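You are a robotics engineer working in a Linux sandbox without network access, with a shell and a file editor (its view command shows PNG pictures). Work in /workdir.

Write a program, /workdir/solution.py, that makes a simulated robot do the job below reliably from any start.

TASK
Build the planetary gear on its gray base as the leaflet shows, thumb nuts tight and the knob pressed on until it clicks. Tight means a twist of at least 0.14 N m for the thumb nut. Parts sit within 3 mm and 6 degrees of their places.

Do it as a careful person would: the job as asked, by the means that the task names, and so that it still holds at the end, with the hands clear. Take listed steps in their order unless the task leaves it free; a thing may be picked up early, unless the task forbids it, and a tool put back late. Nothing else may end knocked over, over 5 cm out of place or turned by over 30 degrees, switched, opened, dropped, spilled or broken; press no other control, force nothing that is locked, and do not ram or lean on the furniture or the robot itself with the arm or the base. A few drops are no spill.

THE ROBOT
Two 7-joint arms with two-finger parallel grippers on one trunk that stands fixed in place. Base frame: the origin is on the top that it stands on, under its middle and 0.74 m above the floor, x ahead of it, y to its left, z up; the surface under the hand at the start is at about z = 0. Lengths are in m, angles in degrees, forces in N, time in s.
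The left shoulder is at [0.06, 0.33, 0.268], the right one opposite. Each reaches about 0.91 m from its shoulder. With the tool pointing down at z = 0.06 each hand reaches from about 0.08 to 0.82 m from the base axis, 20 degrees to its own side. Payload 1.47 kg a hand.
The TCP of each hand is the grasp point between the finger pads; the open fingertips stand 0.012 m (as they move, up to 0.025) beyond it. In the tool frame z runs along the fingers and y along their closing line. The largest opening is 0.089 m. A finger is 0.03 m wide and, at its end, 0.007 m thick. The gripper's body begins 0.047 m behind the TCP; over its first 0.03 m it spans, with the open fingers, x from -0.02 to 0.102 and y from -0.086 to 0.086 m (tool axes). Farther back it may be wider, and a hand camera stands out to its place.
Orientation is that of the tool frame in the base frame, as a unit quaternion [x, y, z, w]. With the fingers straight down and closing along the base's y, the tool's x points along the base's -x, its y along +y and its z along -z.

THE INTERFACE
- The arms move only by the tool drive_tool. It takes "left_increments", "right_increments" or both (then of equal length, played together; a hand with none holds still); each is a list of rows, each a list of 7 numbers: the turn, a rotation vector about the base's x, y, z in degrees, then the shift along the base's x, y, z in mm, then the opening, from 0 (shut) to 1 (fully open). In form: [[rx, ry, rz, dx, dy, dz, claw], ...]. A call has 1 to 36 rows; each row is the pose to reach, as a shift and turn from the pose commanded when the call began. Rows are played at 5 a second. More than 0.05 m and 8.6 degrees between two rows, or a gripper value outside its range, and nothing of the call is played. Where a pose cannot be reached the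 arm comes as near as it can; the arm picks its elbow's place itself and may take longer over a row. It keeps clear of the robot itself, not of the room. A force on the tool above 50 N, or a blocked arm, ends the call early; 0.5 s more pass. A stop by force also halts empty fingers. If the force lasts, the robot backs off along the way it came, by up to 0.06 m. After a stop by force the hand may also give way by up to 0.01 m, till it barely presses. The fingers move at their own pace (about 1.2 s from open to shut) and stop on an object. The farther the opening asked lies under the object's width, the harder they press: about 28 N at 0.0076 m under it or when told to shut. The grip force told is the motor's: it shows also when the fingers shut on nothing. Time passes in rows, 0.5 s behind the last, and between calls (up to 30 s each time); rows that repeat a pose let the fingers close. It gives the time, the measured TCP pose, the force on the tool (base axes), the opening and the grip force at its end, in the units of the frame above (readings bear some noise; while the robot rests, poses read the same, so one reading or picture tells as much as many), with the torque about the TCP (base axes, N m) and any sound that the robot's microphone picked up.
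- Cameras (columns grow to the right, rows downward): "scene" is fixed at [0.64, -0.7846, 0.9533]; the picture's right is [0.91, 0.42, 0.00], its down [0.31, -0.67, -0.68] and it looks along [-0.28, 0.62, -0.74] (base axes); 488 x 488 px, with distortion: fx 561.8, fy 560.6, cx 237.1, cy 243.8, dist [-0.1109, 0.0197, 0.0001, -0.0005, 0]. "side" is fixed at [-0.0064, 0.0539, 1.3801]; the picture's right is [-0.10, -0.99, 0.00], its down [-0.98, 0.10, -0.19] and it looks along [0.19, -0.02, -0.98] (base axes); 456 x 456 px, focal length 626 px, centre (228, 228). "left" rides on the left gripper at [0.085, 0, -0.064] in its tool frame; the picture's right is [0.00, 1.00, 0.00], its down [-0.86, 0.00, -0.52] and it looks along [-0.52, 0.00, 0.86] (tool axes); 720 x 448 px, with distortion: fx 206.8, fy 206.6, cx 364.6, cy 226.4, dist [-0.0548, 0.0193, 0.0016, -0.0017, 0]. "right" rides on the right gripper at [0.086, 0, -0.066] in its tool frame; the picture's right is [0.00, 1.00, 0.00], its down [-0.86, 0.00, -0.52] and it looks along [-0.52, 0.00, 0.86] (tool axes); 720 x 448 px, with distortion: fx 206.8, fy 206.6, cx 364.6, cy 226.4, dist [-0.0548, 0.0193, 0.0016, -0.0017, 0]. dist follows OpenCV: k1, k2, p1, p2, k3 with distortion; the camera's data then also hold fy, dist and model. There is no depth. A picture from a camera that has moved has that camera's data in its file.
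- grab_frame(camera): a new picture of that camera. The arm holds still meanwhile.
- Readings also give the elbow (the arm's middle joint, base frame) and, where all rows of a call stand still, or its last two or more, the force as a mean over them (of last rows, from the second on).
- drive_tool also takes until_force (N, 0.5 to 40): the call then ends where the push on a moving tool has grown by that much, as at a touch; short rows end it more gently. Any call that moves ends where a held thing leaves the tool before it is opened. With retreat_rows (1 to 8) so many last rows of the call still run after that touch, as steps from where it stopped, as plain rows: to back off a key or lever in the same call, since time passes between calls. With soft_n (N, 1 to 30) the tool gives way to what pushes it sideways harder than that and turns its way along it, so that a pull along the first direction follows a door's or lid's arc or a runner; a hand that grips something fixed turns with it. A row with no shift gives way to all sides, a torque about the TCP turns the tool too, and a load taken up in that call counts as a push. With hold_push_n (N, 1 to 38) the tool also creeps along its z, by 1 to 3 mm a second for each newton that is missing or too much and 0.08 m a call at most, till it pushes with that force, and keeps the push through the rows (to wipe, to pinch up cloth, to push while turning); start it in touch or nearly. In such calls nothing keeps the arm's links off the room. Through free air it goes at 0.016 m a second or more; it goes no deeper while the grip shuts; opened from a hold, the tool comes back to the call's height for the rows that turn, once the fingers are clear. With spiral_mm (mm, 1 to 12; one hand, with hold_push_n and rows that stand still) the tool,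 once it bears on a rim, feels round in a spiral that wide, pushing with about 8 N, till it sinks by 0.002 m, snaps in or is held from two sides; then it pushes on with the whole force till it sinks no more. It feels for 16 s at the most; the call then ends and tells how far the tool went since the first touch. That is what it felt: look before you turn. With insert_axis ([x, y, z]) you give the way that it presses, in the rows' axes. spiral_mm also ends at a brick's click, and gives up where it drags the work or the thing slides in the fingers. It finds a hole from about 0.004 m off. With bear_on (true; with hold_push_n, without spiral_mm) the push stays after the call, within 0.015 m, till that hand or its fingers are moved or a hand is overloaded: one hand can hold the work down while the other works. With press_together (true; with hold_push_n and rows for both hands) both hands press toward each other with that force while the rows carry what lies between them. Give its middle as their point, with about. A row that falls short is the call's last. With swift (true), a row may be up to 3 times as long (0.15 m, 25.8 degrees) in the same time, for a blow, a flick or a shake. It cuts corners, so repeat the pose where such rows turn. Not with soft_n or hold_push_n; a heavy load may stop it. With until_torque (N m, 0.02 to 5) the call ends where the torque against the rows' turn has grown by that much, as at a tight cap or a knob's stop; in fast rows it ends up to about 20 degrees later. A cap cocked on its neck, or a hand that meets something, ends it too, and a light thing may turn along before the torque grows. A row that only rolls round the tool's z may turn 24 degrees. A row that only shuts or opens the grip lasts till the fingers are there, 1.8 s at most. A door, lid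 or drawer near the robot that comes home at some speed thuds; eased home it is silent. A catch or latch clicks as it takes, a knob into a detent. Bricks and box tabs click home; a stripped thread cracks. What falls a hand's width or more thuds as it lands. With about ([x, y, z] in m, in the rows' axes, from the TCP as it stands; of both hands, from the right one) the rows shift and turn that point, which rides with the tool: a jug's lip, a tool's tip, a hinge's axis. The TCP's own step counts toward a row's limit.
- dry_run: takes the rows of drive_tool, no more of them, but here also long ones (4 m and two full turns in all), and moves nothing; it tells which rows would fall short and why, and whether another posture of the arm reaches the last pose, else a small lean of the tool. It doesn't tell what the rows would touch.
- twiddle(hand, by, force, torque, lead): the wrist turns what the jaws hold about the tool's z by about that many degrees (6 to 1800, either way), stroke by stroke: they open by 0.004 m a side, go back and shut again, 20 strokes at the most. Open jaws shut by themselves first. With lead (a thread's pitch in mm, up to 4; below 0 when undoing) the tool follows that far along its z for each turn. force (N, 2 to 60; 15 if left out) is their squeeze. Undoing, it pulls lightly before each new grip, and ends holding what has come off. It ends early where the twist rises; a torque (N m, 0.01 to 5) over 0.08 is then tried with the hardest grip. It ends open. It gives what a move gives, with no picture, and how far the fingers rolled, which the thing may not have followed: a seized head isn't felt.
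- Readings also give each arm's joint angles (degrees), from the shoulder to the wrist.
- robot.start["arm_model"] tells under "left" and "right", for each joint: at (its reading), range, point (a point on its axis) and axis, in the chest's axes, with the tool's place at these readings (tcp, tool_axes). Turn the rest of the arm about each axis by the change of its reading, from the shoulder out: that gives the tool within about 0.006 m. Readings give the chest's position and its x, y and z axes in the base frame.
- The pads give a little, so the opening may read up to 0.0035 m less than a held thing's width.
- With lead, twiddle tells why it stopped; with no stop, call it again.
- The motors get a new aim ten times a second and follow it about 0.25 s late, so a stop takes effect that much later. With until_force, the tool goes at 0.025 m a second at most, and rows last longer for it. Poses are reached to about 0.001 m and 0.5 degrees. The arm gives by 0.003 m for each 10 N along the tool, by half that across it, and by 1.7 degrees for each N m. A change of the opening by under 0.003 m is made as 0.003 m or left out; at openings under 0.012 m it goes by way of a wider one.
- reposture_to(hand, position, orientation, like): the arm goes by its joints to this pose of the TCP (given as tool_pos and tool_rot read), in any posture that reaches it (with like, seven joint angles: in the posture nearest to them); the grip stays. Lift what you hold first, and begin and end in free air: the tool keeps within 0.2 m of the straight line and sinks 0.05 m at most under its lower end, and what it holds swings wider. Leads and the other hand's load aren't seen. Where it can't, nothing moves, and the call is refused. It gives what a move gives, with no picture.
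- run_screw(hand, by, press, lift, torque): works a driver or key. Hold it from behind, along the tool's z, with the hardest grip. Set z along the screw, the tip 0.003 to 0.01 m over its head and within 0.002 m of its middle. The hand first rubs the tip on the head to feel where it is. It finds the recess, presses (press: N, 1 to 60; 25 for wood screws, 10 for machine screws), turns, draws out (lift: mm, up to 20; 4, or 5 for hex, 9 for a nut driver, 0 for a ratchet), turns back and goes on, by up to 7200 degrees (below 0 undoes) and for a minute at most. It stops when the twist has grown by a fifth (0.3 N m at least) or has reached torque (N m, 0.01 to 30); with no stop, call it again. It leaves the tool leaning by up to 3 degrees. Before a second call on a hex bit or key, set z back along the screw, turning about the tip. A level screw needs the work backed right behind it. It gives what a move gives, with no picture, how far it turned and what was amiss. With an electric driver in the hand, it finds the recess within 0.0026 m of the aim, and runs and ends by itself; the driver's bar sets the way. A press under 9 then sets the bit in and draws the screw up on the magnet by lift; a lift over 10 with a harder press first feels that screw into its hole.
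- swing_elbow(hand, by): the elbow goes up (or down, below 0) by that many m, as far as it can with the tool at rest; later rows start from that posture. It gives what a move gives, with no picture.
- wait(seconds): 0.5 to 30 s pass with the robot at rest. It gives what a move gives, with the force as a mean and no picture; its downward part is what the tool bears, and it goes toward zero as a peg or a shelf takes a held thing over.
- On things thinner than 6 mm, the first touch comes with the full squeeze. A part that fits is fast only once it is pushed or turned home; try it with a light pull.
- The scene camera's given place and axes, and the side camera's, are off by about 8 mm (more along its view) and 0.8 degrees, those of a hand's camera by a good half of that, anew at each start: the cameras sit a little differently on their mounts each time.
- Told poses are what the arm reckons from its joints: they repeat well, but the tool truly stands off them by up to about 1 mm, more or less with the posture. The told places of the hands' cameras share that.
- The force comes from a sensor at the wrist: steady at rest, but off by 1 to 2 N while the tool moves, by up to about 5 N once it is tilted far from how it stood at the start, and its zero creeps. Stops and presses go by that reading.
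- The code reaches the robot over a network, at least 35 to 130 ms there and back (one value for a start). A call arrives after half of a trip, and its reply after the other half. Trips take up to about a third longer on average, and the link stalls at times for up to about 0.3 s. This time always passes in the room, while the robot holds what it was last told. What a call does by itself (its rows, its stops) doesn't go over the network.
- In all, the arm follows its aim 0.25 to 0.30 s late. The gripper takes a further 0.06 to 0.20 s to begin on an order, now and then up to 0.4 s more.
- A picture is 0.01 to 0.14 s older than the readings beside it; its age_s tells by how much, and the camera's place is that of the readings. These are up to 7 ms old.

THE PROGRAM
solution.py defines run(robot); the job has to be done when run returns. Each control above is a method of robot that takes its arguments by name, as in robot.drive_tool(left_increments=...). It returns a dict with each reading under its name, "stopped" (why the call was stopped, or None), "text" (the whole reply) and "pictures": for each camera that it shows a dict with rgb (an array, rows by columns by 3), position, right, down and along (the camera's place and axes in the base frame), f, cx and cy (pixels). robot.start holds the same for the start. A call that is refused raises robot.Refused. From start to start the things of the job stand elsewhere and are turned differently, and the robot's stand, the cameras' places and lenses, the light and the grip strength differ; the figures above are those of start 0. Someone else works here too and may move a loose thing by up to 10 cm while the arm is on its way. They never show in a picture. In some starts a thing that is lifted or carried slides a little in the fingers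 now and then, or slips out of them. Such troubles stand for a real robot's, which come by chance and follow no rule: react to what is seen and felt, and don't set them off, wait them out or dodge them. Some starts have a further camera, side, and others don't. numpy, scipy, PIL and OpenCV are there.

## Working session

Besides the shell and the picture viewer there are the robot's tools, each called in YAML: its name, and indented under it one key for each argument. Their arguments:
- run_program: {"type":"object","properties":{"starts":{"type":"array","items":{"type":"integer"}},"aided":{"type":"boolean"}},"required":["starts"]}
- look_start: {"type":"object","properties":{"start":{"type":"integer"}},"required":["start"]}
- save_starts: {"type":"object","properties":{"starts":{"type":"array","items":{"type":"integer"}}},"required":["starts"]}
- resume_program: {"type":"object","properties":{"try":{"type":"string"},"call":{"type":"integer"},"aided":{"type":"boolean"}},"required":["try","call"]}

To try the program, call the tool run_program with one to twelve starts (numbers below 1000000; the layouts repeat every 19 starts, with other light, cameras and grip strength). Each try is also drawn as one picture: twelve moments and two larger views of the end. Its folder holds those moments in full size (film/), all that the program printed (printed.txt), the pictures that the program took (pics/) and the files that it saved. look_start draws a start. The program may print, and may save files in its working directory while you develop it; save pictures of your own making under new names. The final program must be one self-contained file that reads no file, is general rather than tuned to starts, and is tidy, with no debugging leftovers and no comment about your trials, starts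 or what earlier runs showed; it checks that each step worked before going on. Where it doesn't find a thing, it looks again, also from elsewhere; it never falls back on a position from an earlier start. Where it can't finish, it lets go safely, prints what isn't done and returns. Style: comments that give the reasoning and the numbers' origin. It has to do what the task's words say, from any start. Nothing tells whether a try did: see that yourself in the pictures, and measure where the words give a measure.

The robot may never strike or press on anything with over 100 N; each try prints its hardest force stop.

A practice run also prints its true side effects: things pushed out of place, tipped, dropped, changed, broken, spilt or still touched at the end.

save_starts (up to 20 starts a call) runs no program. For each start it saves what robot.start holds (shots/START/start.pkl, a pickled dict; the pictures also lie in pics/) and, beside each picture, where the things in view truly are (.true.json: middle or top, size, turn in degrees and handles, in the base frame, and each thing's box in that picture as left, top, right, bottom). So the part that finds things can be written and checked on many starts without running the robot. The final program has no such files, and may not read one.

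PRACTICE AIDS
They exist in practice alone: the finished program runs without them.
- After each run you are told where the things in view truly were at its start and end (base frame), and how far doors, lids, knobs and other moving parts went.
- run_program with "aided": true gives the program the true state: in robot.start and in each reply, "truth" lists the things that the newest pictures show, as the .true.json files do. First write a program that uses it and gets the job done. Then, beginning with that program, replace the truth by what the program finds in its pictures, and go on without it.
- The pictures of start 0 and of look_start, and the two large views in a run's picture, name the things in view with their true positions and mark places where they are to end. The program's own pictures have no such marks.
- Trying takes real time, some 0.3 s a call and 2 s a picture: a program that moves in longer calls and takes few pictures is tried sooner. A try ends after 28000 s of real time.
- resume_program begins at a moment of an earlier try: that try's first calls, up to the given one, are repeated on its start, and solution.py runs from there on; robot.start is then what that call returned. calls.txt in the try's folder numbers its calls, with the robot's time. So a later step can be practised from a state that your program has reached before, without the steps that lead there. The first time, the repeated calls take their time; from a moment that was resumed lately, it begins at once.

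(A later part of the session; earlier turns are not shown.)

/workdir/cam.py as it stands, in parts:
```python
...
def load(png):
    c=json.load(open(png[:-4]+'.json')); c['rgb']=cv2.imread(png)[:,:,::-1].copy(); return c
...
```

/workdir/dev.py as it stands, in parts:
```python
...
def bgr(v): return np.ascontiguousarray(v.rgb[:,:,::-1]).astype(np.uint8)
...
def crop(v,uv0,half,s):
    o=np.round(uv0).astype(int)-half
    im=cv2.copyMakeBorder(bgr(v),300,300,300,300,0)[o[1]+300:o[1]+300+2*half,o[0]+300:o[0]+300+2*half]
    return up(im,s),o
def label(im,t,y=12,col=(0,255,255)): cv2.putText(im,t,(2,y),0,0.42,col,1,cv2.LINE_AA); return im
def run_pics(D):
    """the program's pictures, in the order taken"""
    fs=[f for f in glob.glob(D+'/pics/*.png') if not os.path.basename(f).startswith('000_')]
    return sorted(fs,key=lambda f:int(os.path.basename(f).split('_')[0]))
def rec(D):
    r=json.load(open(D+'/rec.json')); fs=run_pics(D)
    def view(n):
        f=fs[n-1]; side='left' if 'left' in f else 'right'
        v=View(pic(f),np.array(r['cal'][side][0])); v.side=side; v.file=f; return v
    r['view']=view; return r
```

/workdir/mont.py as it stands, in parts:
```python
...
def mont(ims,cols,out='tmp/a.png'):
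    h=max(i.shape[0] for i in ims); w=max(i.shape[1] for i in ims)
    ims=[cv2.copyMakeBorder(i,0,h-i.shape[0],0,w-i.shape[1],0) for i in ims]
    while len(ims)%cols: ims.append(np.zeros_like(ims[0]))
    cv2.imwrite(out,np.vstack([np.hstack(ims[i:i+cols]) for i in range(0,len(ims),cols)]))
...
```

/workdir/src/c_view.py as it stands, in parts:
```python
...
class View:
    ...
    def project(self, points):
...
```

```bash
cd /workdir; cat src/c_view.py src/d_base.py src/g_cell.py; cat devtail.py mk.sh dev.py tmp/collect.py
```

```text
# ---------------------------------------------------------------------------------------------
# Pictures
# ---------------------------------------------------------------------------------------------

FINGER_ROW = 250    # the fingers and the gripper's body fill the middle of a picture below this row


def sample(image, uv):
    """The image's values at the pixels uv (any shape); zero outside."""
    flat = np.asarray(uv, np.float32).reshape(-1, 2)
    # cv2.remap takes maps of under 32768 a side, so the list is folded into rows.
    grid = np.resize(flat, (len(flat) // 1024 + 1, 1024, 2))
    out = cv2.remap(image, grid, None, cv2.INTER_LINEAR, borderValue=0)
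    return out.reshape((-1,) + image.shape[2:])[:len(flat)].reshape(uv.shape[:-1] + image.shape[2:])


class View:
    """One picture of a hand camera, with the camera's place."""

    def __init__(self, picture, mount):
        self.focal = np.array([picture["f"], picture.get("fy", picture["f"])])
        self.middle = np.array([picture["cx"], picture["cy"]])
        self.dist = np.array(picture.get("dist", [0.0] * 5), float)
        axes = Rotation.from_matrix([picture["right"], picture["down"], picture["along"]]).as_matrix()
        self.told = np.array(picture["position"], float), axes
        self.remount(mount)
        self.rgb = np.asarray(picture["rgb"], np.float32)
        # Logarithms make contrasts independent of the light; the 12 keeps the grain of black down.
        r, g, b = cv2.split(np.log(cv2.GaussianBlur(self.rgb, (0, 0), 0.6) + 12))
        self.tone = cv2.merge([(r + g + b) / 3, r - g, b - (r + g) / 2])    # light, red, blue
        gx, gy = (cv2.Sobel(self.tone, -1, *d) / 8 for d in ((1, 0), (0, 1)))
        xx, yy, xy = (gx * gx).sum(2), (gy * gy).sum(2), (gx * gy).sum(2)
        # Edge direction as the doubled angle, so that an edge counts whichever side is lighter.
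        # Its length levels off at 1 from a slope of about 3 % a pixel, well above the grain.
        self.lines = cv2.merge([xx - yy, 2 * xy]) / (xx + yy + 0.03 ** 2)[..., None]

    def remount(self, mount):
        """Applies a correction of the told place: shift and turn (rad) in the camera's axes."""
        place, axes = self.told
        self.place = place + mount[:3] @ axes
        self.axes = Rotation.from_rotvec(mount[3:6]).as_matrix() @ axes

    def project(self, points):
        q = (points - self.place) @ self.axes.T
        depth = np.maximum(q[..., 2], 1e-3)
        x, y = np.clip(q[..., 0] / depth, -3, 3), np.clip(q[..., 1] / depth, -3, 3)
        k1, k2, p1, p2, k3 = self.dist
        r2 = x * x + y * y
        s = 1 + r2 * (k1 + r2 * (k2 + r2 * k3))
        bent = [x * s + 2 * p1 * x * y + p2 * (r2 + 2 * x * x), y * s + 2 * p2 * x * y + p1 * (r2 + 2 * y * y)]
        return np.stack(bent, -1) * self.focal + self.middle

    def cast(self, uv, z):
        """Where the rays through the pixels uv meet the level plane at height z."""
        plain = (np.asarray(uv, float).reshape(-1, 1, 2) - self.middle) / self.focal
        xy = cv2.undistortPoints(plain, np.eye(3), self.dist).reshape(-1, 2)
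        rays = at(xy, 1.0) @ self.axes
        return self.place + rays * ((z - self.place[2]) / np.minimum(rays[:, 2], -1e-3))[:, None]

    def shows(self, uv):
        """Which pixels lie in the picture and are never hidden by the hand."""
        u, v = uv[..., 0], uv[..., 1]
        return (u > 3) & (u < self.rgb.shape[1] - 4) & (v > 3) & (v < FINGER_ROW)

    def normals(self, points, tangents):
        """The pixels of edge points and the unit normals of their edges in the picture."""
        uv = self.project(points)
        along = unit(self.project(points + tangents * 0.1 * MM) - uv)
        return uv, np.stack([along[..., 1], -along[..., 0]], -1)

    def agreement(self, uv, normals):
        """Per point: 1 on an edge that runs as expected, 0 on plain ground, -1 on one across."""
        nx, ny = normals[..., 0], normals[..., 1]
        lines = sample(self.lines, uv)
        return lines[..., 0] * (nx * nx - ny * ny) + lines[..., 1] * 2 * nx * ny

    def snap(self, uv, normals, reach):
        """Moves each pixel along its normal, by reach pixels at most, onto the sharpest edge."""
        steps = np.arange(-reach - 2, reach + 2.01, 0.25)
        across = np.stack([normals[:, 1], -normals[:, 0]], -1)
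        # Three neighbouring profiles are averaged against the grain.
        profile = sum(sample(self.rgb, (uv + k * across)[:, None] + normals[:, None] * steps[:, None])
                      for k in (-0.7, 0, 0.7)) / 3
        slope = np.linalg.norm(gaussian_filter1d(profile, 2.5, axis=1, order=1), axis=2)[:, 7:-7]
        slope *= 4 / (profile.mean((1, 2)) + 12)[:, None]
        peak = (slope[:, 1:-1] >= slope[:, :-2]) & (slope[:, 1:-1] > slope[:, 2:])
        merit = slope[:, 1:-1] * peak * np.exp(-0.5 * (steps[8:-8] / reach) ** 2)
        rows, i = np.arange(len(uv)), merit.argmax(1) + 1
        a, b, c = slope[rows, i - 1], slope[rows, i], slope[rows, i + 1]
        shift = steps[i + 7] + 0.125 * (c - a) / np.maximum(2 * b - a - c, 1e-9)
        return uv + normals * shift[:, None], (merit.max(1) > 0) & (b > 0.03)


# ---------------------------------------------------------------------------------------------
# The base
# ---------------------------------------------------------------------------------------------

BASE_HALF, BASE_TOP = 75 * MM, 18 * MM
PIN_CIRCLE, STUD_CIRCLE = 33.75 * MM, 38 * MM


def find_square(view):
    """Searches a picture for the base's outline. Gives (merit, x, y, yaw); the base scores over 0.5."""
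    step = 2 * MM
    half = round(BASE_HALF / step)
    grid = np.mgrid[-230:231, -230:231].transpose(1, 2, 0) * step
    best = (0.0, 0.0, 0.0, 0.0)
    for yaw in range(-45, 45, 3):
        xy = view.place[:2] + grid @ spin(yaw).as_matrix()[:2, :2].T
        uv = view.project(at(xy, BASE_TOP))
        seen = cv2.erode(view.shows(uv).astype(np.float32), np.ones((3, 3)))
        top = sample(view.tone, uv)
        # The base is darker than the table or, where it has a sheen, at least bluer.
        slate = top @ np.float32([-1, -1, 2])
        sides = []
        for axis in (0, 1):
            slope = np.clip(np.gradient(slate, axis=axis) / 0.04, -1, 1) * seen
            for sign in (1, -1):
                # A side is straight for 110 mm (55 cells). The told height of the camera may be
                # 6 % off, which moves each side by 2 cells.
                run = cv2.blur(sign * slope + 0.6 * (1 - seen), (55, 1) if axis == 0 else (1, 55))
                run = cv2.dilate(run, np.ones((5, 1) if axis == 0 else (1, 5)))
                sides.append(np.roll(run, sign * half, axis))
        # It is of one colour, unlike the leaflets and the other kit's tray, and mostly in view.
        colour = cv2.blur(top[..., 1:], (64, 64))
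        spread = np.sqrt(np.abs(cv2.blur(top[..., 1:] ** 2, (64, 64)) - colour ** 2).sum(2))
        merit = (np.min(sides, 0) + np.mean(sides, 0)) / 2 * cv2.blur(seen, (75, 75)) - 2 * spread
        i = np.unravel_index(cv2.GaussianBlur(merit, (0, 0), 1.5).argmax(), merit.shape)
        best = max(best, (float(merit[i]), *xy[i], yaw))
    return best


def circle(radius, z, count, middle=(0.0, 0.0)):
    """Points of a level circle and their tangents."""
    angles = (np.arange(count) + 0.5) * 360 / count
    return at(middle + polar(radius, angles), z), at(polar(1, angles + 90), 0.0)


def base_edges(half, pocket, hole):
    """Edge points of the base's top in its own frame: 80 of the sides, then the pocket and the holes."""
    run = np.linspace(-60 * MM, 60 * MM, 20)[:, None]
    edges = [(at(polar(half, a) + run * polar(1, a + 90), BASE_TOP), at(0 * run + polar(1, a + 90), 0.0))
             for a in (0, 90, 180, 270)]
    edges += [circle(pocket, BASE_TOP, 24)]
    edges += [circle(hole, BASE_TOP, 12, polar(PIN_CIRCLE, a)) for a in (0, 120, 240)]
    return [np.concatenate(e) for e in zip(*edges)]


def calibrate(views, base, depth):
    """Fits the camera's mount and the base's place to pictures taken all round the base.

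    depth is a first guess of the mount's error along the view, where it is largest. Gives the
    mount, the base as (x, y, yaw) and the share of the outline that the fit meets.
    """
    def placed(p):
        points, tangents = base_edges(*p[9:])
        turn = spin(math.degrees(p[8]))
        return turn.apply(points) + at(p[6:8], 0.0), turn.apply(tangents)

    def misses(p, found):
        points, out = placed(p)[0], []
        for view, (use, uv, normals) in zip(views, found):
            view.remount(p[:6])
            out.append(((view.project(points[use]) - uv) * normals).sum(1))
        return np.concatenate(out)

    p = np.array([0, 0, depth, 0, 0, 0, base[0], base[1], math.radians(base[2]), BASE_HALF, 11.6 * MM, 4.4 * MM])
    prior = p.copy()
    spread = np.array([5, 5, 15, 10, 10, 10, 1e3, 1e3, 1e5, 0.1, 0.5, 0.5]) * MM
    for reach in (22, 14, 8, 4, 2, 1.5):
        for view in views:
            view.remount(p[:6])
        if reach == 2:      # the outline has four turns; the pins' holes tell which one it is
            turns = [p + np.eye(12)[8] * k * math.pi / 2 for k in (0, 1, 2, -1)]
            p = max(turns, key=lambda q: sum(v.agreement(*v.normals(*placed(q)))[104:].sum() for v in views))
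        points, tangents = placed(p)
        found = []
        for view in views:
            uv, normals = view.normals(points, tangents)
            edge, use = view.snap(uv, normals, reach)
            use &= view.shows(uv) & ((np.arange(len(uv)) < 80) | (reach <= 2))
            found.append((use, edge[use], normals[use]))
        p = least_squares(lambda q: np.r_[misses(q, found), 0.3 * (q - prior) / spread], p, x_scale=MM,
                          loss="cauchy", f_scale=max(0.3, reach / 6), max_nfev=25).x
    met = (np.abs(misses(p, found)) < 0.7).sum() / sum(v.shows(v.project(points)).sum() for v in views)
    return p[:6], np.array([p[6], p[7], wrap(math.degrees(p[8]))]), met


# ---------------------------------------------------------------------------------------------
# Getting about the table
# ---------------------------------------------------------------------------------------------

class Cell:
    """Both arms, the room round them and what is known to stand on the table."""

    def __init__(self, robot):
        self.robot = robot
        self.arms = self.left, self.right = Arm(robot, "left"), Arm(robot, "right")
        self.base = None        # (x, y) of the base's middle
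        self.things = []

    def clearance(self, pos, rot, gap, but=None, loose=True):
        """How near the hand comes to anything when it is lowered to this pose."""
        balls = hand_balls(gap)
        p, r = pos + rot.apply(balls[:, :3]), balls[:, 3]
        # The leaflets stand 0.26 m beyond the base's middle and lean back by 30 degrees; the
        # wall runs 0.5 m to its left.
        room = [(self.base[0] + 0.26 - p[:, 0]) * 0.866 + p[:, 2] * 0.5, self.base[1] + 0.5 - p[:, 1]]
        # Upright things as (x, y, radius, top): the arms' columns and the mast with its clamp.
        posts = [(*arm.shoulder[:2], 0.06, 0.4) for arm in self.arms] + [(0, 0, 0.04, 2.0), (0.02, 0, 0.055, 0.11)]
        if loose:
            posts += [post for thing in self.things if thing is not but for post in thing.posts()]
        for x, y, radius, top in posts:
            room.append(np.maximum(np.hypot(p[:, 0] - x, p[:, 1] - y) - radius, p[:, 2] - top))
        return float((np.array(room) - r).min())

    def way_is_free(self, arm, pos, rot):
        """Whether hand and elbow, on their arc round the shoulder, stay clear of leaflets and wall."""
        def state(p, r):
            b = arm.bearing(p)
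            return np.array([arm.distance(p), b, p[2], (bearing_of(r.apply([0, 1, 0])) - 90 - b) % 360])

        way = [(at(arm.shoulder[:2] + polar(d, b), z), tool(b + turn))
               for d, b, z, turn in np.linspace(state(arm.aim, arm.aim_rot), state(pos, rot), 16)]
        room = [self.clearance(p, r, arm.aim_gap, loose=False) for p, r in way]
        bent = [arm.posture(p, tool(arm.bearing(p) + 180)) is None for p, _ in way]
        return min(room) >= min(0.015, room[0], room[-1]) - 2 * MM and any(bent) <= (bent[0] or bent[-1])

    def go(self, arm, pos, rot):
        """Takes a hand to a pose above all loose things. Gives whether it got there."""
        other = self.right if arm is self.left else self.left
        if not other.parked:
            self.park(other)
        return self.swing(arm, pos, rot)

    def swing(self, arm, pos, rot):
        def drawn_in(p, r):
            inner = arm.within_reach(np.minimum(p, at(self.base + [0.1, 0.25], 1.0)), 0.33)
            return inner, spin(arm.bearing(inner) - arm.bearing(p)) * r

        arm.rise(min(TRAVEL_Z, pos[2]))
        if arm.posture(pos, rot) is None:
            return False
        stops = [(pos, rot)]
        if self.base is not None and not self.way_is_free(arm, pos, rot):
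            stops = [drawn_in(arm.aim, arm.aim_rot), drawn_in(pos, rot)] + stops
        return [arm.travel(*stop) for stop in stops][-1]

    def park(self, arm):
        """Puts a hand high and to its own side, out of the other's way."""
        if self.base is None:
            y = 0.36 if arm is self.left else -0.42
        else:
            y = max(0.36, self.base[1] + 0.34) if arm is self.left else min(-0.42, self.base[1] - 0.7)
        pos = arm.within_reach(np.array([0.27, y, 0.38]))
        arm.parked = self.swing(arm, pos, tool(arm.bearing(pos) - 25 * arm.sign))

    def hover(self, arm, xy, z, yaw):
        """Goes as near to an upright pose as the arm allows, and takes a picture there."""
        pos = arm.within_reach(at(xy, z))
        for change in (0, 15, -30):     # the wrist has a blind sector of 14 degrees
            if self.go(arm, pos, tool(yaw + change)):
                return arm.view()
        return None

    def find_base(self):
        """Finds the base: in the first pictures, else from above the table."""
        best = max(find_square(View(self.robot.start["pictures"][arm.side], arm.mount)) for arm in self.arms)
        for arm, x, y in ((self.left, 0.36, 0.15), (self.left, 0.36, 0.34), (self.right, 0.36, -0.1),
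                          (self.left, 0.48, 0.15), (self.right, 0.36, -0.35)):
            if best[0] > 0.85:
                break
            view = self.hover(arm, (x, y), 0.3, 0)
            best = max(best, find_square(view)) if view else best
        if best[0] < 0.7:
            raise Stuck("the base was not found")
        self.base = np.array(best[1:3])
        self.left.wall = self.base[1] + 0.49
        return best[1:]

    def calibrate(self, arm, guess):
        """Calibrates one hand's camera on the base. Gives whether it worked."""
        views = []
        for quarter in range(4):
            yaw = arm.bearing(self.base) + 45 + 90 * quarter
            # Two heights tell a tilted camera from a shifted one. At the lower one the open
            # fingers are still 19 mm above the tallest loose part, the sun.
            for out, z in ((0.04, 0.15), (CAMERA_OUT, 0.095))[::1 if quarter % 2 == 0 else -1]:
                views.append(self.hover(arm, self.base + polar(out, yaw), z, yaw))
        views = [view for view in views if view]
        for depth in (0, -15 * MM, 15 * MM) if len(views) >= 4 else ():
            mount, base, met = calibrate(views, guess, depth)
            if met > 0.5:
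                arm.mount, arm.base = mount, base
                return True
        return False


# ======== development only ========
_LOG = open('log.txt', 'w')
def log(*a): print(*a, file=_LOG, flush=True)
def _f(v, s=1000, n=1): return '[' + ' '.join('%.*f' % (n, x * s) for x in v) + ']'
class Proxy:
    def __init__(s, r): s.r = r; s.start = r.start; s.Refused = r.Refused; s.n = 0; s.last = r.start; s.pics = 0
    def __getattr__(s, name):
        def call(**kw):
            try: r = getattr(s.r, name)(**kw)
            except s.Refused as e:
                log('   REFUSED', name, str(e)[:90], kw.get('hand'), _f(kw.get('position', []))); raise
            if name == 'dry_run':
                log('   dry', r['text'][:200].replace('\n', ' ')); return r
            s.n += 1
            if name == 'grab_frame':
                s.pics += 1; s.truth = r.get('truth'); log('%4d pic#%d %s' % (s.n, s.pics, kw['camera'])); return r
            s.last = r
            d = kw.get('hand') or ('left' if 'left_increments' in kw else 'right' if 'right_increments' in kw else 'left')
            ex = [(k, v) for k, v in r.items() if not (k.startswith(('left', 'right', 'chest', 'hardest', 'stops so', 'stopped')) or k in ('t', 'text', 'pictures', 'truth'))]
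            o = {k: v for k, v in kw.items() if k not in ('hand', 'left_increments', 'right_increments', 'position', 'orientation', 'like')}
            R = Rotation.from_quat(r[d + '_tool_rot'])
            log('%4d %s %s %.0f' % (s.n, name[:4], d[0], r['t']), _f(r[d + '_tool_pos']), 'y%.1f' % wrap(bearing_of(R.apply([0, 1, 0])) - 90), 'F' + _f(r[d + '_ft_force'], 1), 'T' + _f(r[d + '_ft_torque'], 1, 2), 'g%.1f' % (r[d + '_finger_gap'] * 1000), o or '', ('STOP ' + r['stopped'].split('): ')[-1][:50]) if r['stopped'] else '', ex or '')
            return r
        return call
# usage: mk.sh extra.py  -> solution.py = program + dev tail + extra
cd /workdir; cat src/*.py devtail.py "$@" > solution.py; python3 -m py_compile solution.py
"""offline helpers: load the program's modules and saved pictures"""
import glob, json, re, sys, time, pickle, os
import numpy as np, cv2
from mont import mont, up
def build(extra=''):
    return ''.join(open(f).read() for f in sorted(glob.glob('/workdir/src/*.py')))+extra
exec(compile(build(),'built','exec'),globals())
def pic(png):
    c=json.load(open(png[:-4]+'.json')); c['rgb']=cv2.imread(png)[:,:,::-1].copy(); return c
def bgr(v): return np.ascontiguousarray(v.rgb[:,:,::-1]).astype(np.uint8)
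def dots(im,uv,s=1,col=(0,255,0),o=(0,0),r=1):
    for p in np.asarray(uv).reshape(-1,2):
        if np.isfinite(p).all() and abs(p).max()<1e4: cv2.circle(im,(int(round(((p[0]-o[0]+.5)*s-.5)*8)),int(round(((p[1]-o[1]+.5)*s-.5)*8))),int(r*8),col,-1,cv2.LINE_AA,3)
    return im
def crop(v,uv0,half,s):
    o=np.round(uv0).astype(int)-half
    im=cv2.copyMakeBorder(bgr(v),300,300,300,300,0)[o[1]+300:o[1]+300+2*half,o[0]+300:o[0]+300+2*half]
    return up(im,s),o
def label(im,t,y=12,col=(0,255,255)): cv2.putText(im,t,(2,y),0,0.42,col,1,cv2.LINE_AA); return im
def run_pics(D):
    """the program's pictures, in the order taken"""
    fs=[f for f in glob.glob(D+'/pics/*.png') if not os.path.basename(f).startswith('000_')]
    return sorted(fs,key=lambda f:int(os.path.basename(f).split('_')[0]))
def rec(D):
    r=json.load(open(D+'/rec.json')); fs=run_pics(D)
    def view(n):
        f=fs[n-1]; side='left' if 'left' in f else 'right'
        v=View(pic(f),np.array(r['cal'][side][0])); v.side=side; v.file=f; return v
    r['view']=view; return r
import json
def run(robot):
    robot = Proxy(robot); c = Cell(robot); rec = {'cal': {}, 'survey': [], 'close': []}
    guess = c.find_base(); log('base', guess)
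    for arm in (c.right, c.left):
        n0 = robot.pics
        ok = c.calibrate(arm, guess); log('cal', ok, _f(arm.mount), arm.base)
        rec['cal'][arm.side] = [list(arm.mount), list(arm.base) if ok else None, n0, robot.pics]
        if ok: guess = arm.base; c.base = arm.base[:2]
    T = {}
    for dy, x in ((0.18, 0.22), (0.18, 0.44), (-0.08, 0.44), (-0.08, 0.22), (-0.32, 0.22), (-0.32, 0.44)):
        xy = np.array([x, c.base[1] + dy]); arm = c.left if c.left.distance(xy) < 0.62 else c.right
        if c.hover(arm, xy, 0.2, 0):
            rec['survey'].append(robot.pics)
            for t in robot.truth: T[t['name'], tuple(t['centre'])] = t
    done = set()
    for rounds in range(2):
      for (name, p), t in sorted(T.items(), key=lambda k: k[0][1][1]):
        if name in done or name not in ('ball bearing','planet pin','flanged bushing','planet gear','tall spacer','sun gear','ring gear','carrier plate','thumb nut','hand knob'): continue
        done.add(name); p = np.array(p[:2])
        arm = c.left if c.left.distance(p) < 0.6 else c.right
        yaw = 0 if p[0] < 0.45 else 180
        if c.hover(arm, p + polar(0.075, yaw), 0.115, yaw):
            rec['close'].append((robot.pics, name, list(p)))
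            for t in robot.truth: T[t['name'], tuple(t['centre'])] = t
    rec['truth'] = list(T.values())
    json.dump(rec, open('rec.json', 'w'))
```

```bash
cd /workdir; cat runs/023_start26/log.txt | cut -c1-170 | tail -70; ls runs/023_start26 runs/023_start26/film
```

```text
   2 repo r 14 [305.9 195.6 150.0] y107.0 F[0.0 0.1 0.2] T[-0.01 0.00 0.00] g88.8   
   3 pic#1 right
   4 repo r 16 [292.8 238.8 95.1] y107.0 F[0.2 0.4 -0.1] T[-0.04 0.02 0.01] g88.8   
   5 pic#2 right
   6 repo r 18 [236.9 132.3 94.9] y-162.9 F[0.3 0.2 0.3] T[-0.03 0.05 0.00] g88.8   
   7 pic#3 right
   8 driv r 19 [236.7 132.0 140.5] y-163.0 F[0.1 0.0 -0.2] T[-0.01 0.01 0.00] g88.8   
   9 repo r 20 [280.2 145.4 149.8] y-162.9 F[-0.1 0.3 0.1] T[-0.05 -0.02 0.00] g88.8   
  10 pic#4 right
  11 repo r 23 [329.3 118.8 149.7] y-73.0 F[-0.2 0.0 0.1] T[0.00 -0.02 0.01] g88.8   
  12 pic#5 right
  13 repo r 24 [342.7 75.6 95.3] y-72.9 F[0.0 0.2 0.1] T[-0.03 0.01 0.00] g88.8   
  14 pic#6 right
  15 repo r 27 [399.1 182.7 95.5] y17.2 F[-0.1 0.0 0.1] T[0.01 -0.01 0.00] g88.8   
  16 pic#7 right
  17 driv r 28 [399.0 181.7 139.2] y17.1 F[-0.2 -0.1 -0.2] T[0.01 -0.03 0.01] g88.8   
  18 repo r 29 [356.0 169.0 150.2] y17.1 F[0.3 0.3 0.2] T[-0.04 0.05 0.01] g88.8   
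  19 pic#8 right
cal True [1.3 2.3 -4.3 -0.1 -15.8 7.5] [0.3145664  0.17906498 0.34987465]
  20 repo r 37 [269.9 -521.0 379.6] y-17.4 F[-0.2 0.0 0.0] T[0.00 -0.03 0.00] g88.8   
  21 repo l 44 [353.2 189.1 150.1] y14.5 F[0.0 0.0 0.3] T[0.00 0.00 0.00] g88.8   
  22 pic#9 left
  23 repo l 45 [397.4 199.8 94.7] y14.2 F[0.1 0.2 0.2] T[-0.03 0.00 0.00] g88.8   
  24 pic#10 left
  25 repo l 47 [293.5 261.7 95.5] y104.2 F[0.1 -0.2 0.2] T[0.03 0.00 0.00] g88.8   
  26 pic#11 left
  27 driv l 48 [293.0 261.7 139.6] y104.1 F[0.0 -0.2 0.1] T[0.04 -0.01 0.00] g88.8   
  28 repo l 49 [304.9 217.7 150.1] y104.1 F[0.0 0.0 0.3] T[-0.01 -0.01 0.00] g88.8   
  29 pic#12 left
  30 repo l 52 [276.2 169.2 149.6] y-165.5 F[-0.1 0.0 0.3] T[0.00 -0.02 0.00] g88.8   
  31 pic#13 left
  32 repo l 53 [232.7 157.9 95.1] y-165.6 F[0.0 0.2 0.1] T[-0.01 0.00 0.00] g88.8   
  33 pic#14 left
  34 repo l 56 [336.0 96.8 94.9] y-75.7 F[-0.2 0.1 0.2] T[-0.01 -0.03 -0.01] g88.8   
  35 pic#15 left
  36 driv l 57 [335.2 97.6 140.5] y-75.8 F[-0.1 -0.1 0.0] T[0.02 -0.01 -0.01] g88.8   
  37 repo l 58 [323.9 140.5 149.7] y-75.8 F[0.0 -0.1 0.1] T[0.02 -0.01 0.00] g88.8   
  38 pic#16 left
cal True [0.4 2.5 -2.2 4.3 6.6 -1.4] [ 0.31395031  0.18030931 -0.0780081 ]
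  39 repo l 60 [271.0 370.8 199.7] y0.3 F[0.0 0.0 0.2] T[0.00 -0.01 0.01] g88.8   
  40 pic#17 left
  41 repo l 67 [440.0 360.4 200.5] y14.8 F[0.0 -0.1 0.1] T[0.02 -0.01 0.00] g88.8   
  42 pic#18 left
  43 repo l 70 [440.2 101.9 199.9] y0.1 F[0.0 0.0 0.1] T[0.00 0.00 0.00] g88.8   
  44 pic#19 left
  45 repo l 72 [220.4 99.8 199.7] y0.1 F[0.0 0.0 0.0] T[0.00 -0.01 -0.01] g88.8   
  46 pic#20 left
  47 repo l 74 [220.3 -140.2 199.7] y0.0 F[0.1 0.3 0.0] T[-0.05 0.01 0.00] g88.8   
  48 pic#21 left
  49 repo l 76 [438.9 -140.5 200.3] y-0.1 F[-0.2 0.1 0.1] T[0.00 -0.04 0.00] g88.8   
  50 pic#22 left
  51 repo l 83 [270.1 519.7 379.6] y17.1 F[-0.4 -0.1 0.0] T[0.01 -0.07 0.00] g88.8   
  52 repo r 90 [488.1 -232.7 114.8] y-0.1 F[0.0 0.2 0.3] T[-0.02 -0.01 0.00] g88.8   
  53 pic#23 right
  54 repo r 95 [505.7 -167.0 115.3] y-180.0 F[-0.2 0.2 0.2] T[-0.03 -0.03 0.00] g88.8   
  55 pic#24 right
  56 driv r 96 [504.5 -167.5 139.9] y-180.0 F[0.2 0.5 0.2] T[-0.07 0.04 -0.01] g88.8   
  57 repo r 99 [269.8 -519.7 380.3] y-17.2 F[0.2 0.2 0.4] T[-0.03 0.03 0.00] g88.8   
  58 repo l 105 [361.7 -167.2 115.4] y0.1 F[-0.2 -0.1 -0.2] T[0.01 -0.03 0.00] g88.8   
  59 pic#25 left
  60 repo l 106 [324.7 -49.5 115.4] y0.1 F[-0.2 -0.1 0.1] T[0.03 -0.04 0.00] g88.8   
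  61 pic#26 left
  62 repo l 108 [499.5 -41.0 115.2] y0.1 F[-0.2 -0.2 0.0] T[0.02 -0.04 0.00] g88.8   
  63 pic#27 left
  64 repo l 112 [434.1 114.0 115.1] y-179.9 F[-0.2 -0.2 0.0] T[0.03 -0.03 0.00] g88.8   
  65 pic#28 left
  66 repo l 116 [312.7 384.2 115.4] y-0.0 F[-0.1 -0.2 -0.1] T[0.05 -0.03 0.00] g88.8   
  67 pic#29 left
  68 repo l 120 [408.9 415.2 114.9] y179.9 F[-0.7 -0.3 0.1] T[0.05 -0.11 0.00] g88.8   
  69 pic#30 left
runs/023_start26:
calls.txt
film
film.png
log.txt
pics
printed.txt
rec.json
solution.py

runs/023_start26/film:
00_0s.png
01_14s.png
02_20s.png
03_37s.png
04_44s.png
05_56s.png
06_67s.png
07_83s.png
08_90s.png
09_105s.png
10_112s.png
11_120s.png
```

```bash
cd /workdir; python3 -c "
import json
r=json.load(open('runs/023_start26/rec.json'))
for t in r['truth']: print(t['name'],t['centre'],t.get('size'),t.get('turn'))
print(r['close'],r['survey'])
print(r['truth'][0])
"; cat mont.py
```

```text
ball bearing [0.58, -0.167, 0.006] [0.022, 0.022, 0.011] None
planet pin [0.452, 0.034, 0.029] [0.008, 0.008, 0.046] None
flanged bushing [0.14, 0.182, 0.01] [0.02, 0.019, 0.02] None
planet gear [0.159, 0.096, 0.01] [0.041, 0.042, 0.02] None
tall spacer [0.139, -0.016, 0.013] [0.014, 0.014, 0.026] None
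planet pin [0.438, -0.004, 0.029] [0.008, 0.008, 0.046] None
flanged bushing [0.484, 0.314, 0.01] [0.02, 0.019, 0.02] None
planet gear [0.25, -0.05, 0.01] [0.041, 0.042, 0.02] None
tall spacer [0.413, -0.233, 0.013] [0.014, 0.014, 0.026] None
planet pin [0.424, -0.041, 0.029] [0.008, 0.008, 0.046] None
flanged bushing [0.509, 0.114, 0.01] [0.02, 0.019, 0.02] None
planet gear [0.247, 0.038, 0.01] [0.041, 0.042, 0.02] None
tall spacer [0.431, -0.183, 0.013] [0.014, 0.014, 0.026] None
sun gear [0.287, -0.167, 0.032] [0.034, 0.034, 0.064] None
ring gear [0.238, 0.384, 0.009] [0.131, 0.132, 0.018] None
carrier plate [0.484, 0.415, 0.009] [0.089, 0.092, 0.017] None
sun gear [0.299, -0.163, 0.013] [0.034, 0.034, 0.064] None
[[23, 'tall spacer', [0.413, -0.233]], [24, 'ball bearing', [0.58, -0.167]], [25, 'sun gear', [0.287, -0.167]], [26, 'planet gear', [0.25, -0.05]], [27, 'planet pin', [0.424, -0.041]], [28, 'flanged bushing', [0.509, 0.114]], [29, 'ring gear', [0.238, 0.384]], [30, 'carrier plate', [0.484, 0.415]]] [17, 18, 19, 20, 21, 22]
{'name': 'ball bearing', 'centre': [0.58, -0.167, 0.006], 'size': [0.022, 0.022, 0.011], 'yaw': -31.0, 'tilt': 0, 'foot_top_z': [0.0, 0.011]}
import cv2, numpy as np, sys
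def mont(ims,cols,out='tmp/a.png'):
    h=max(i.shape[0] for i in ims); w=max(i.shape[1] for i in ims)
    ims=[cv2.copyMakeBorder(i,0,h-i.shape[0],0,w-i.shape[1],0) for i in ims]
    while len(ims)%cols: ims.append(np.zeros_like(ims[0]))
    cv2.imwrite(out,np.vstack([np.hstack(ims[i:i+cols]) for i in range(0,len(ims),cols)]))
def up(im,s): return cv2.resize(im,None,fx=s,fy=s,interpolation=cv2.INTER_CUBIC)
if __name__=='__main__':
    mont([cv2.imread(f) for f in sys.argv[2:]],int(sys.argv[1]))
```

```bash
cd /workdir; cat runs/023_start26/printed.txt | head -20; python3 -c "
from dev import *
r=rec('runs/023_start26'); ims=[]
for n in (20,21,22,23,25,26):
    v=r['view'](n); uv=v.project(np.array([0.29,-0.167,0.02])); im,o=crop(v,uv,60,3); ims.append(label(im,str(n)))
mont(ims,3)
"
```

```text
Traceback (most recent call last):
  File "<string>", line 5, in <module>
    v=r['view'](n); uv=v.project(np.array([0.29,-0.167,0.02])); im,o=crop(v,uv,60,3); ims.append(label(im,str(n)))
                                                                     ~~~~^^^^^^^^^^^
  File "/workdir/dev.py", line 18, in crop
    return up(im,s),o
           ~~^^^^^^
  File "/workdir/mont.py", line 7, in up
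    def up(im,s): return cv2.resize(im,None,fx=s,fy=s,interpolation=cv2.INTER_CUBIC)
                         ~~~~~~~~~~^^^^^^^^^^^^^^^^^^^^^^^^^^^^^^^^^^^^^^^^^^^^^^^^^
cv2.error: OpenCV(4.12.0) /io/opencv/modules/imgproc/src/resize.cpp:4208: error: (-215:Assertion failed) !ssize.empty() in function 'resize'
```

View /workdir/tmp/a.png

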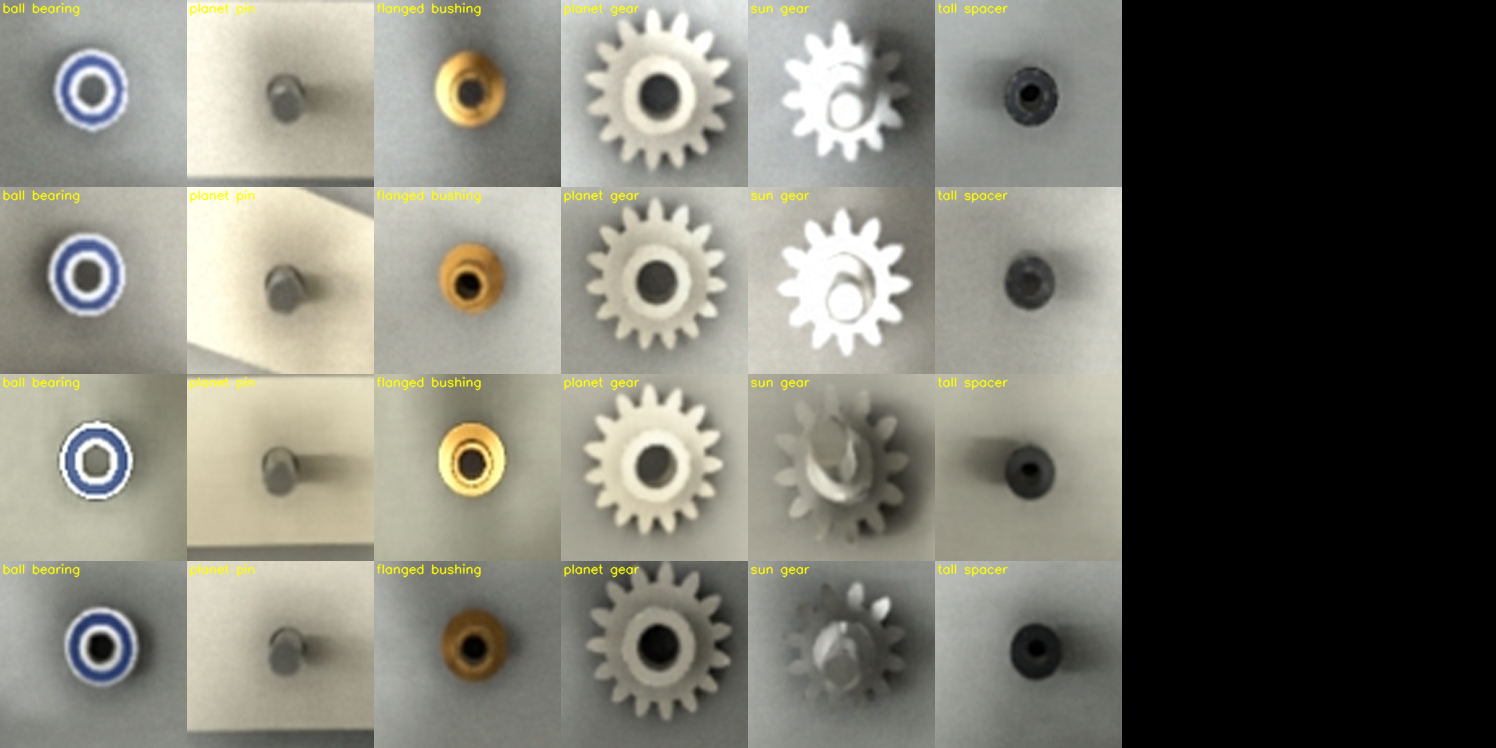

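```bash
cd /workdir; python3 -c "
from dev import *
r=rec('runs/023_start26'); ims=[]
for n in (20,21,22,23,25,26):
    v=r['view'](n); uv=v.project(np.array([0.29,-0.167,0.02])); uv=np.clip(uv,0,[720,448]); im,o=crop(v,uv,50,3); ims.append(label(im,str(n)))
mont(ims,6)
"
```

```text
(no output)
```

View /workdir/tmp/a.png

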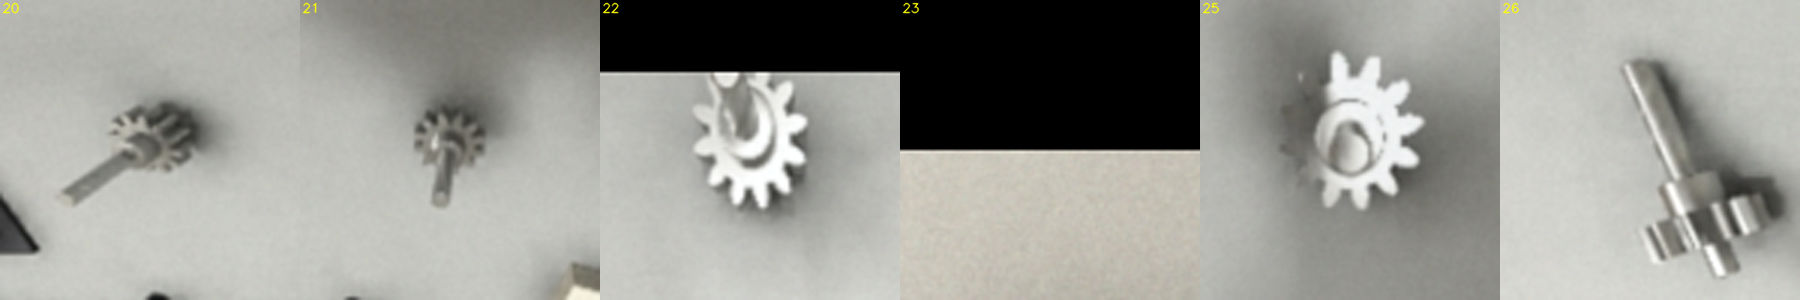

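```bash
cd /workdir; python3 -c "
import json,glob,collections
N={'ball bearing':1,'planet pin':3,'flanged bushing':3,'planet gear':3,'tall spacer':3,'sun gear':1,'ring gear':1,'carrier plate':1}
for D in sorted(glob.glob('runs/02[23]*')):
    r=json.load(open(D+'/rec.json')); c=collections.defaultdict(list)
    for t in r['truth']: c[t['name']].append((t['centre'],t['yaw'],t['tilt']))
    print(D,{k:v for k,v in c.items() if len(v)!=N.get(k,0)})
"; cat runs/023_start26/calls.txt | sed -n 58,64p | cut -c1-300; python3 -c "
import json
for t in json.load(open('/workdir/shots/0/pics/000_side.true.json')): print(t)
" 2>&1 | cut -c1-250 | head -30; ls shots/0 shots/0/pics
```

```text
runs/022_start2 {}
runs/022_start4 {}
runs/022_start6 {}
runs/022_start9 {}
runs/023_start20 {}
runs/023_start22 {}
runs/023_start24 {}
runs/023_start25 {}
runs/023_start26 {'sun gear': [([0.287, -0.167, 0.032], -80.0, 0), ([0.299, -0.163, 0.013], -70.0, 106)]}
runs/023_start27 {}
runs/023_start30 {}
runs/023_start37 {}
58 105.1 s reposture_to
59 105.1 s grab_frame
60 106.5 s reposture_to
61 106.5 s grab_frame
62 108.0 s reposture_to
63 108.1 s grab_frame
64 112.2 s reposture_to
time_s
things
shots/0:
pics
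start.pkl

shots/0/pics:
000_left.json
000_left.png
000_left.true.json
000_right.json
000_right.png
000_right.true.json
000_scene.json
000_scene.png
000_scene.true.json
000_side.json
000_side.png
000_side.true.json
```

```bash
cd /workdir; python3 -c "
from dev import *
r=rec('runs/023_start24'); ims=[]
for n in r['survey']:
    v=r['view'](n); ims.append(label(bgr(v)[:330],str(n)))
mont(ims,2)
"
```

```text
(no output)
```

View /workdir/tmp/a.png

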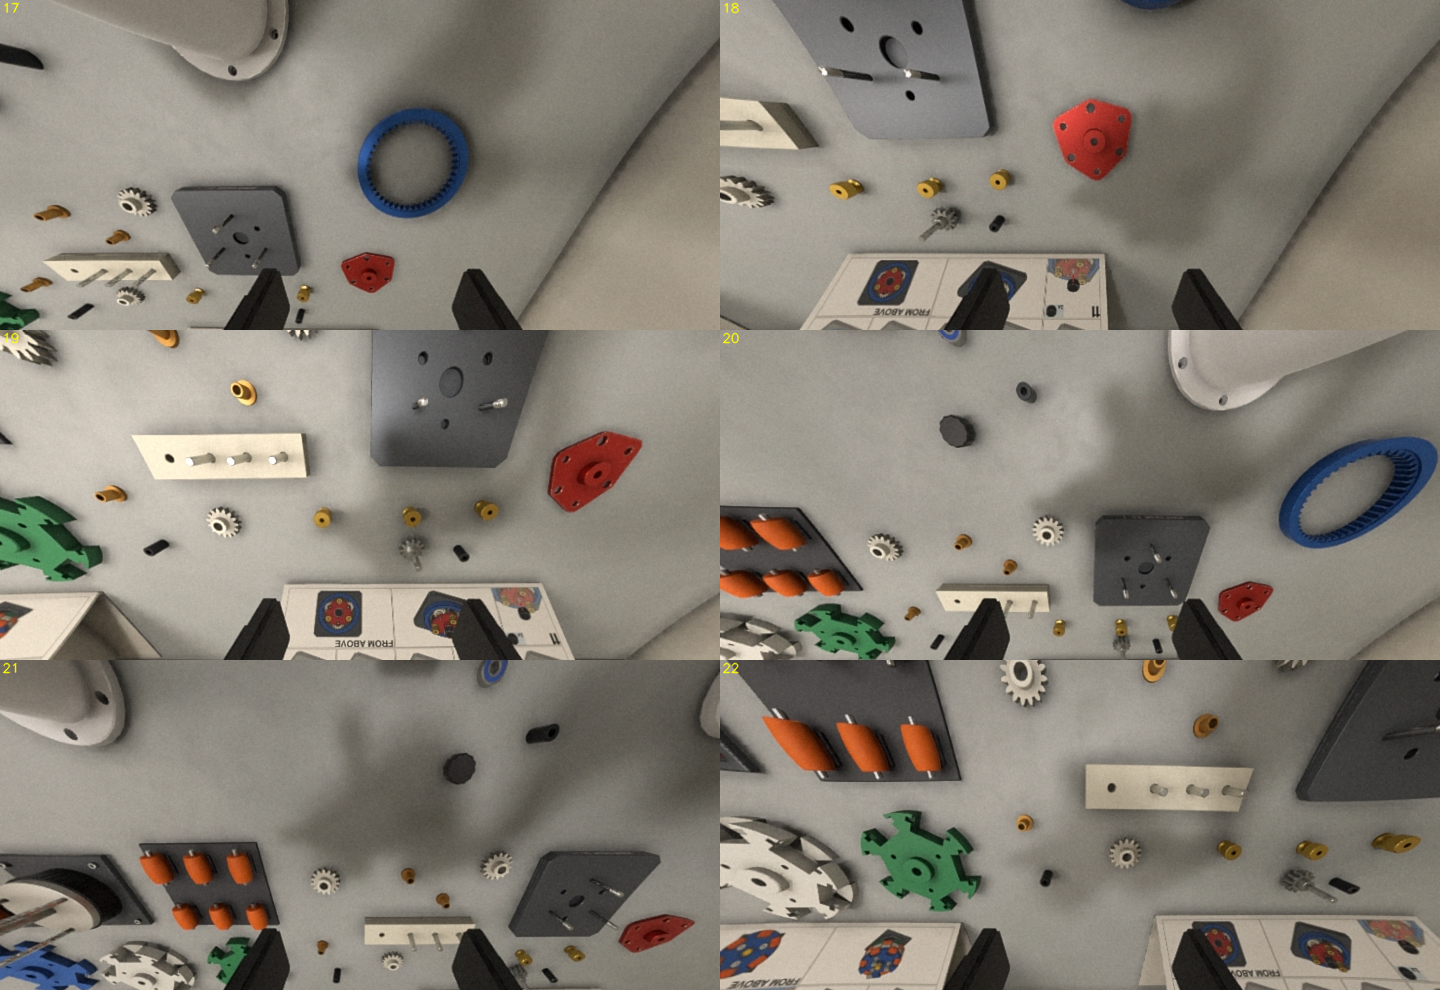

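```bash
cd /workdir; ls runs/019_start0/pics runs/021_start0/pics runs/015_start0/pics runs/017_start0/pics | tr '\n' ' '; python3 -c "
from dev import *
r=rec('runs/023_start24'); ims=[bgr(r['view'](r['close'][4][0]))]
for D in ('015','019','021'):
    fs=run_pics('runs/%s_start0'%D); ims.append(label(cv2.imread(fs[0]),fs[0]))
mont(ims,2)
"
```

```text
runs/015_start0/pics: 190_left.json 190_left.png 192_left.json 192_left.png 194_left.json 194_left.png 196_left.json 196_left.png 198_left.json 198_left.png 203_left.json 203_left.png  runs/017_start0/pics: 287_left.json 287_left.png 302_right.json 302_right.png 316_right.json 316_right.png 330_right.json 330_right.png 335_right.json 335_right.png 340_right.json 340_right.png  runs/019_start0/pics: 422_right.json 422_right.png 427_right.json 427_right.png 429_right.json 429_right.png 432_right.json 432_right.png 435_right.json 435_right.png 438_right.json 438_right.png 440_right.json 440_right.png 442_right.json 442_right.png  runs/021_start0/pics: 527_right.json 527_right.png 529_right.json 529_right.png 531_right.json 531_right.png 533_right.json 533_right.png 542_right.json 542_right.png 545_right.json 545_right.png 547_right.json 547_right.png 548_right.json 548_right.png 550_right.json 550_right.png 552_right.json 552_right.png 554_right.json 554_right.png 556_right.json 556_right.png 558_right.json 558_right.png 
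```

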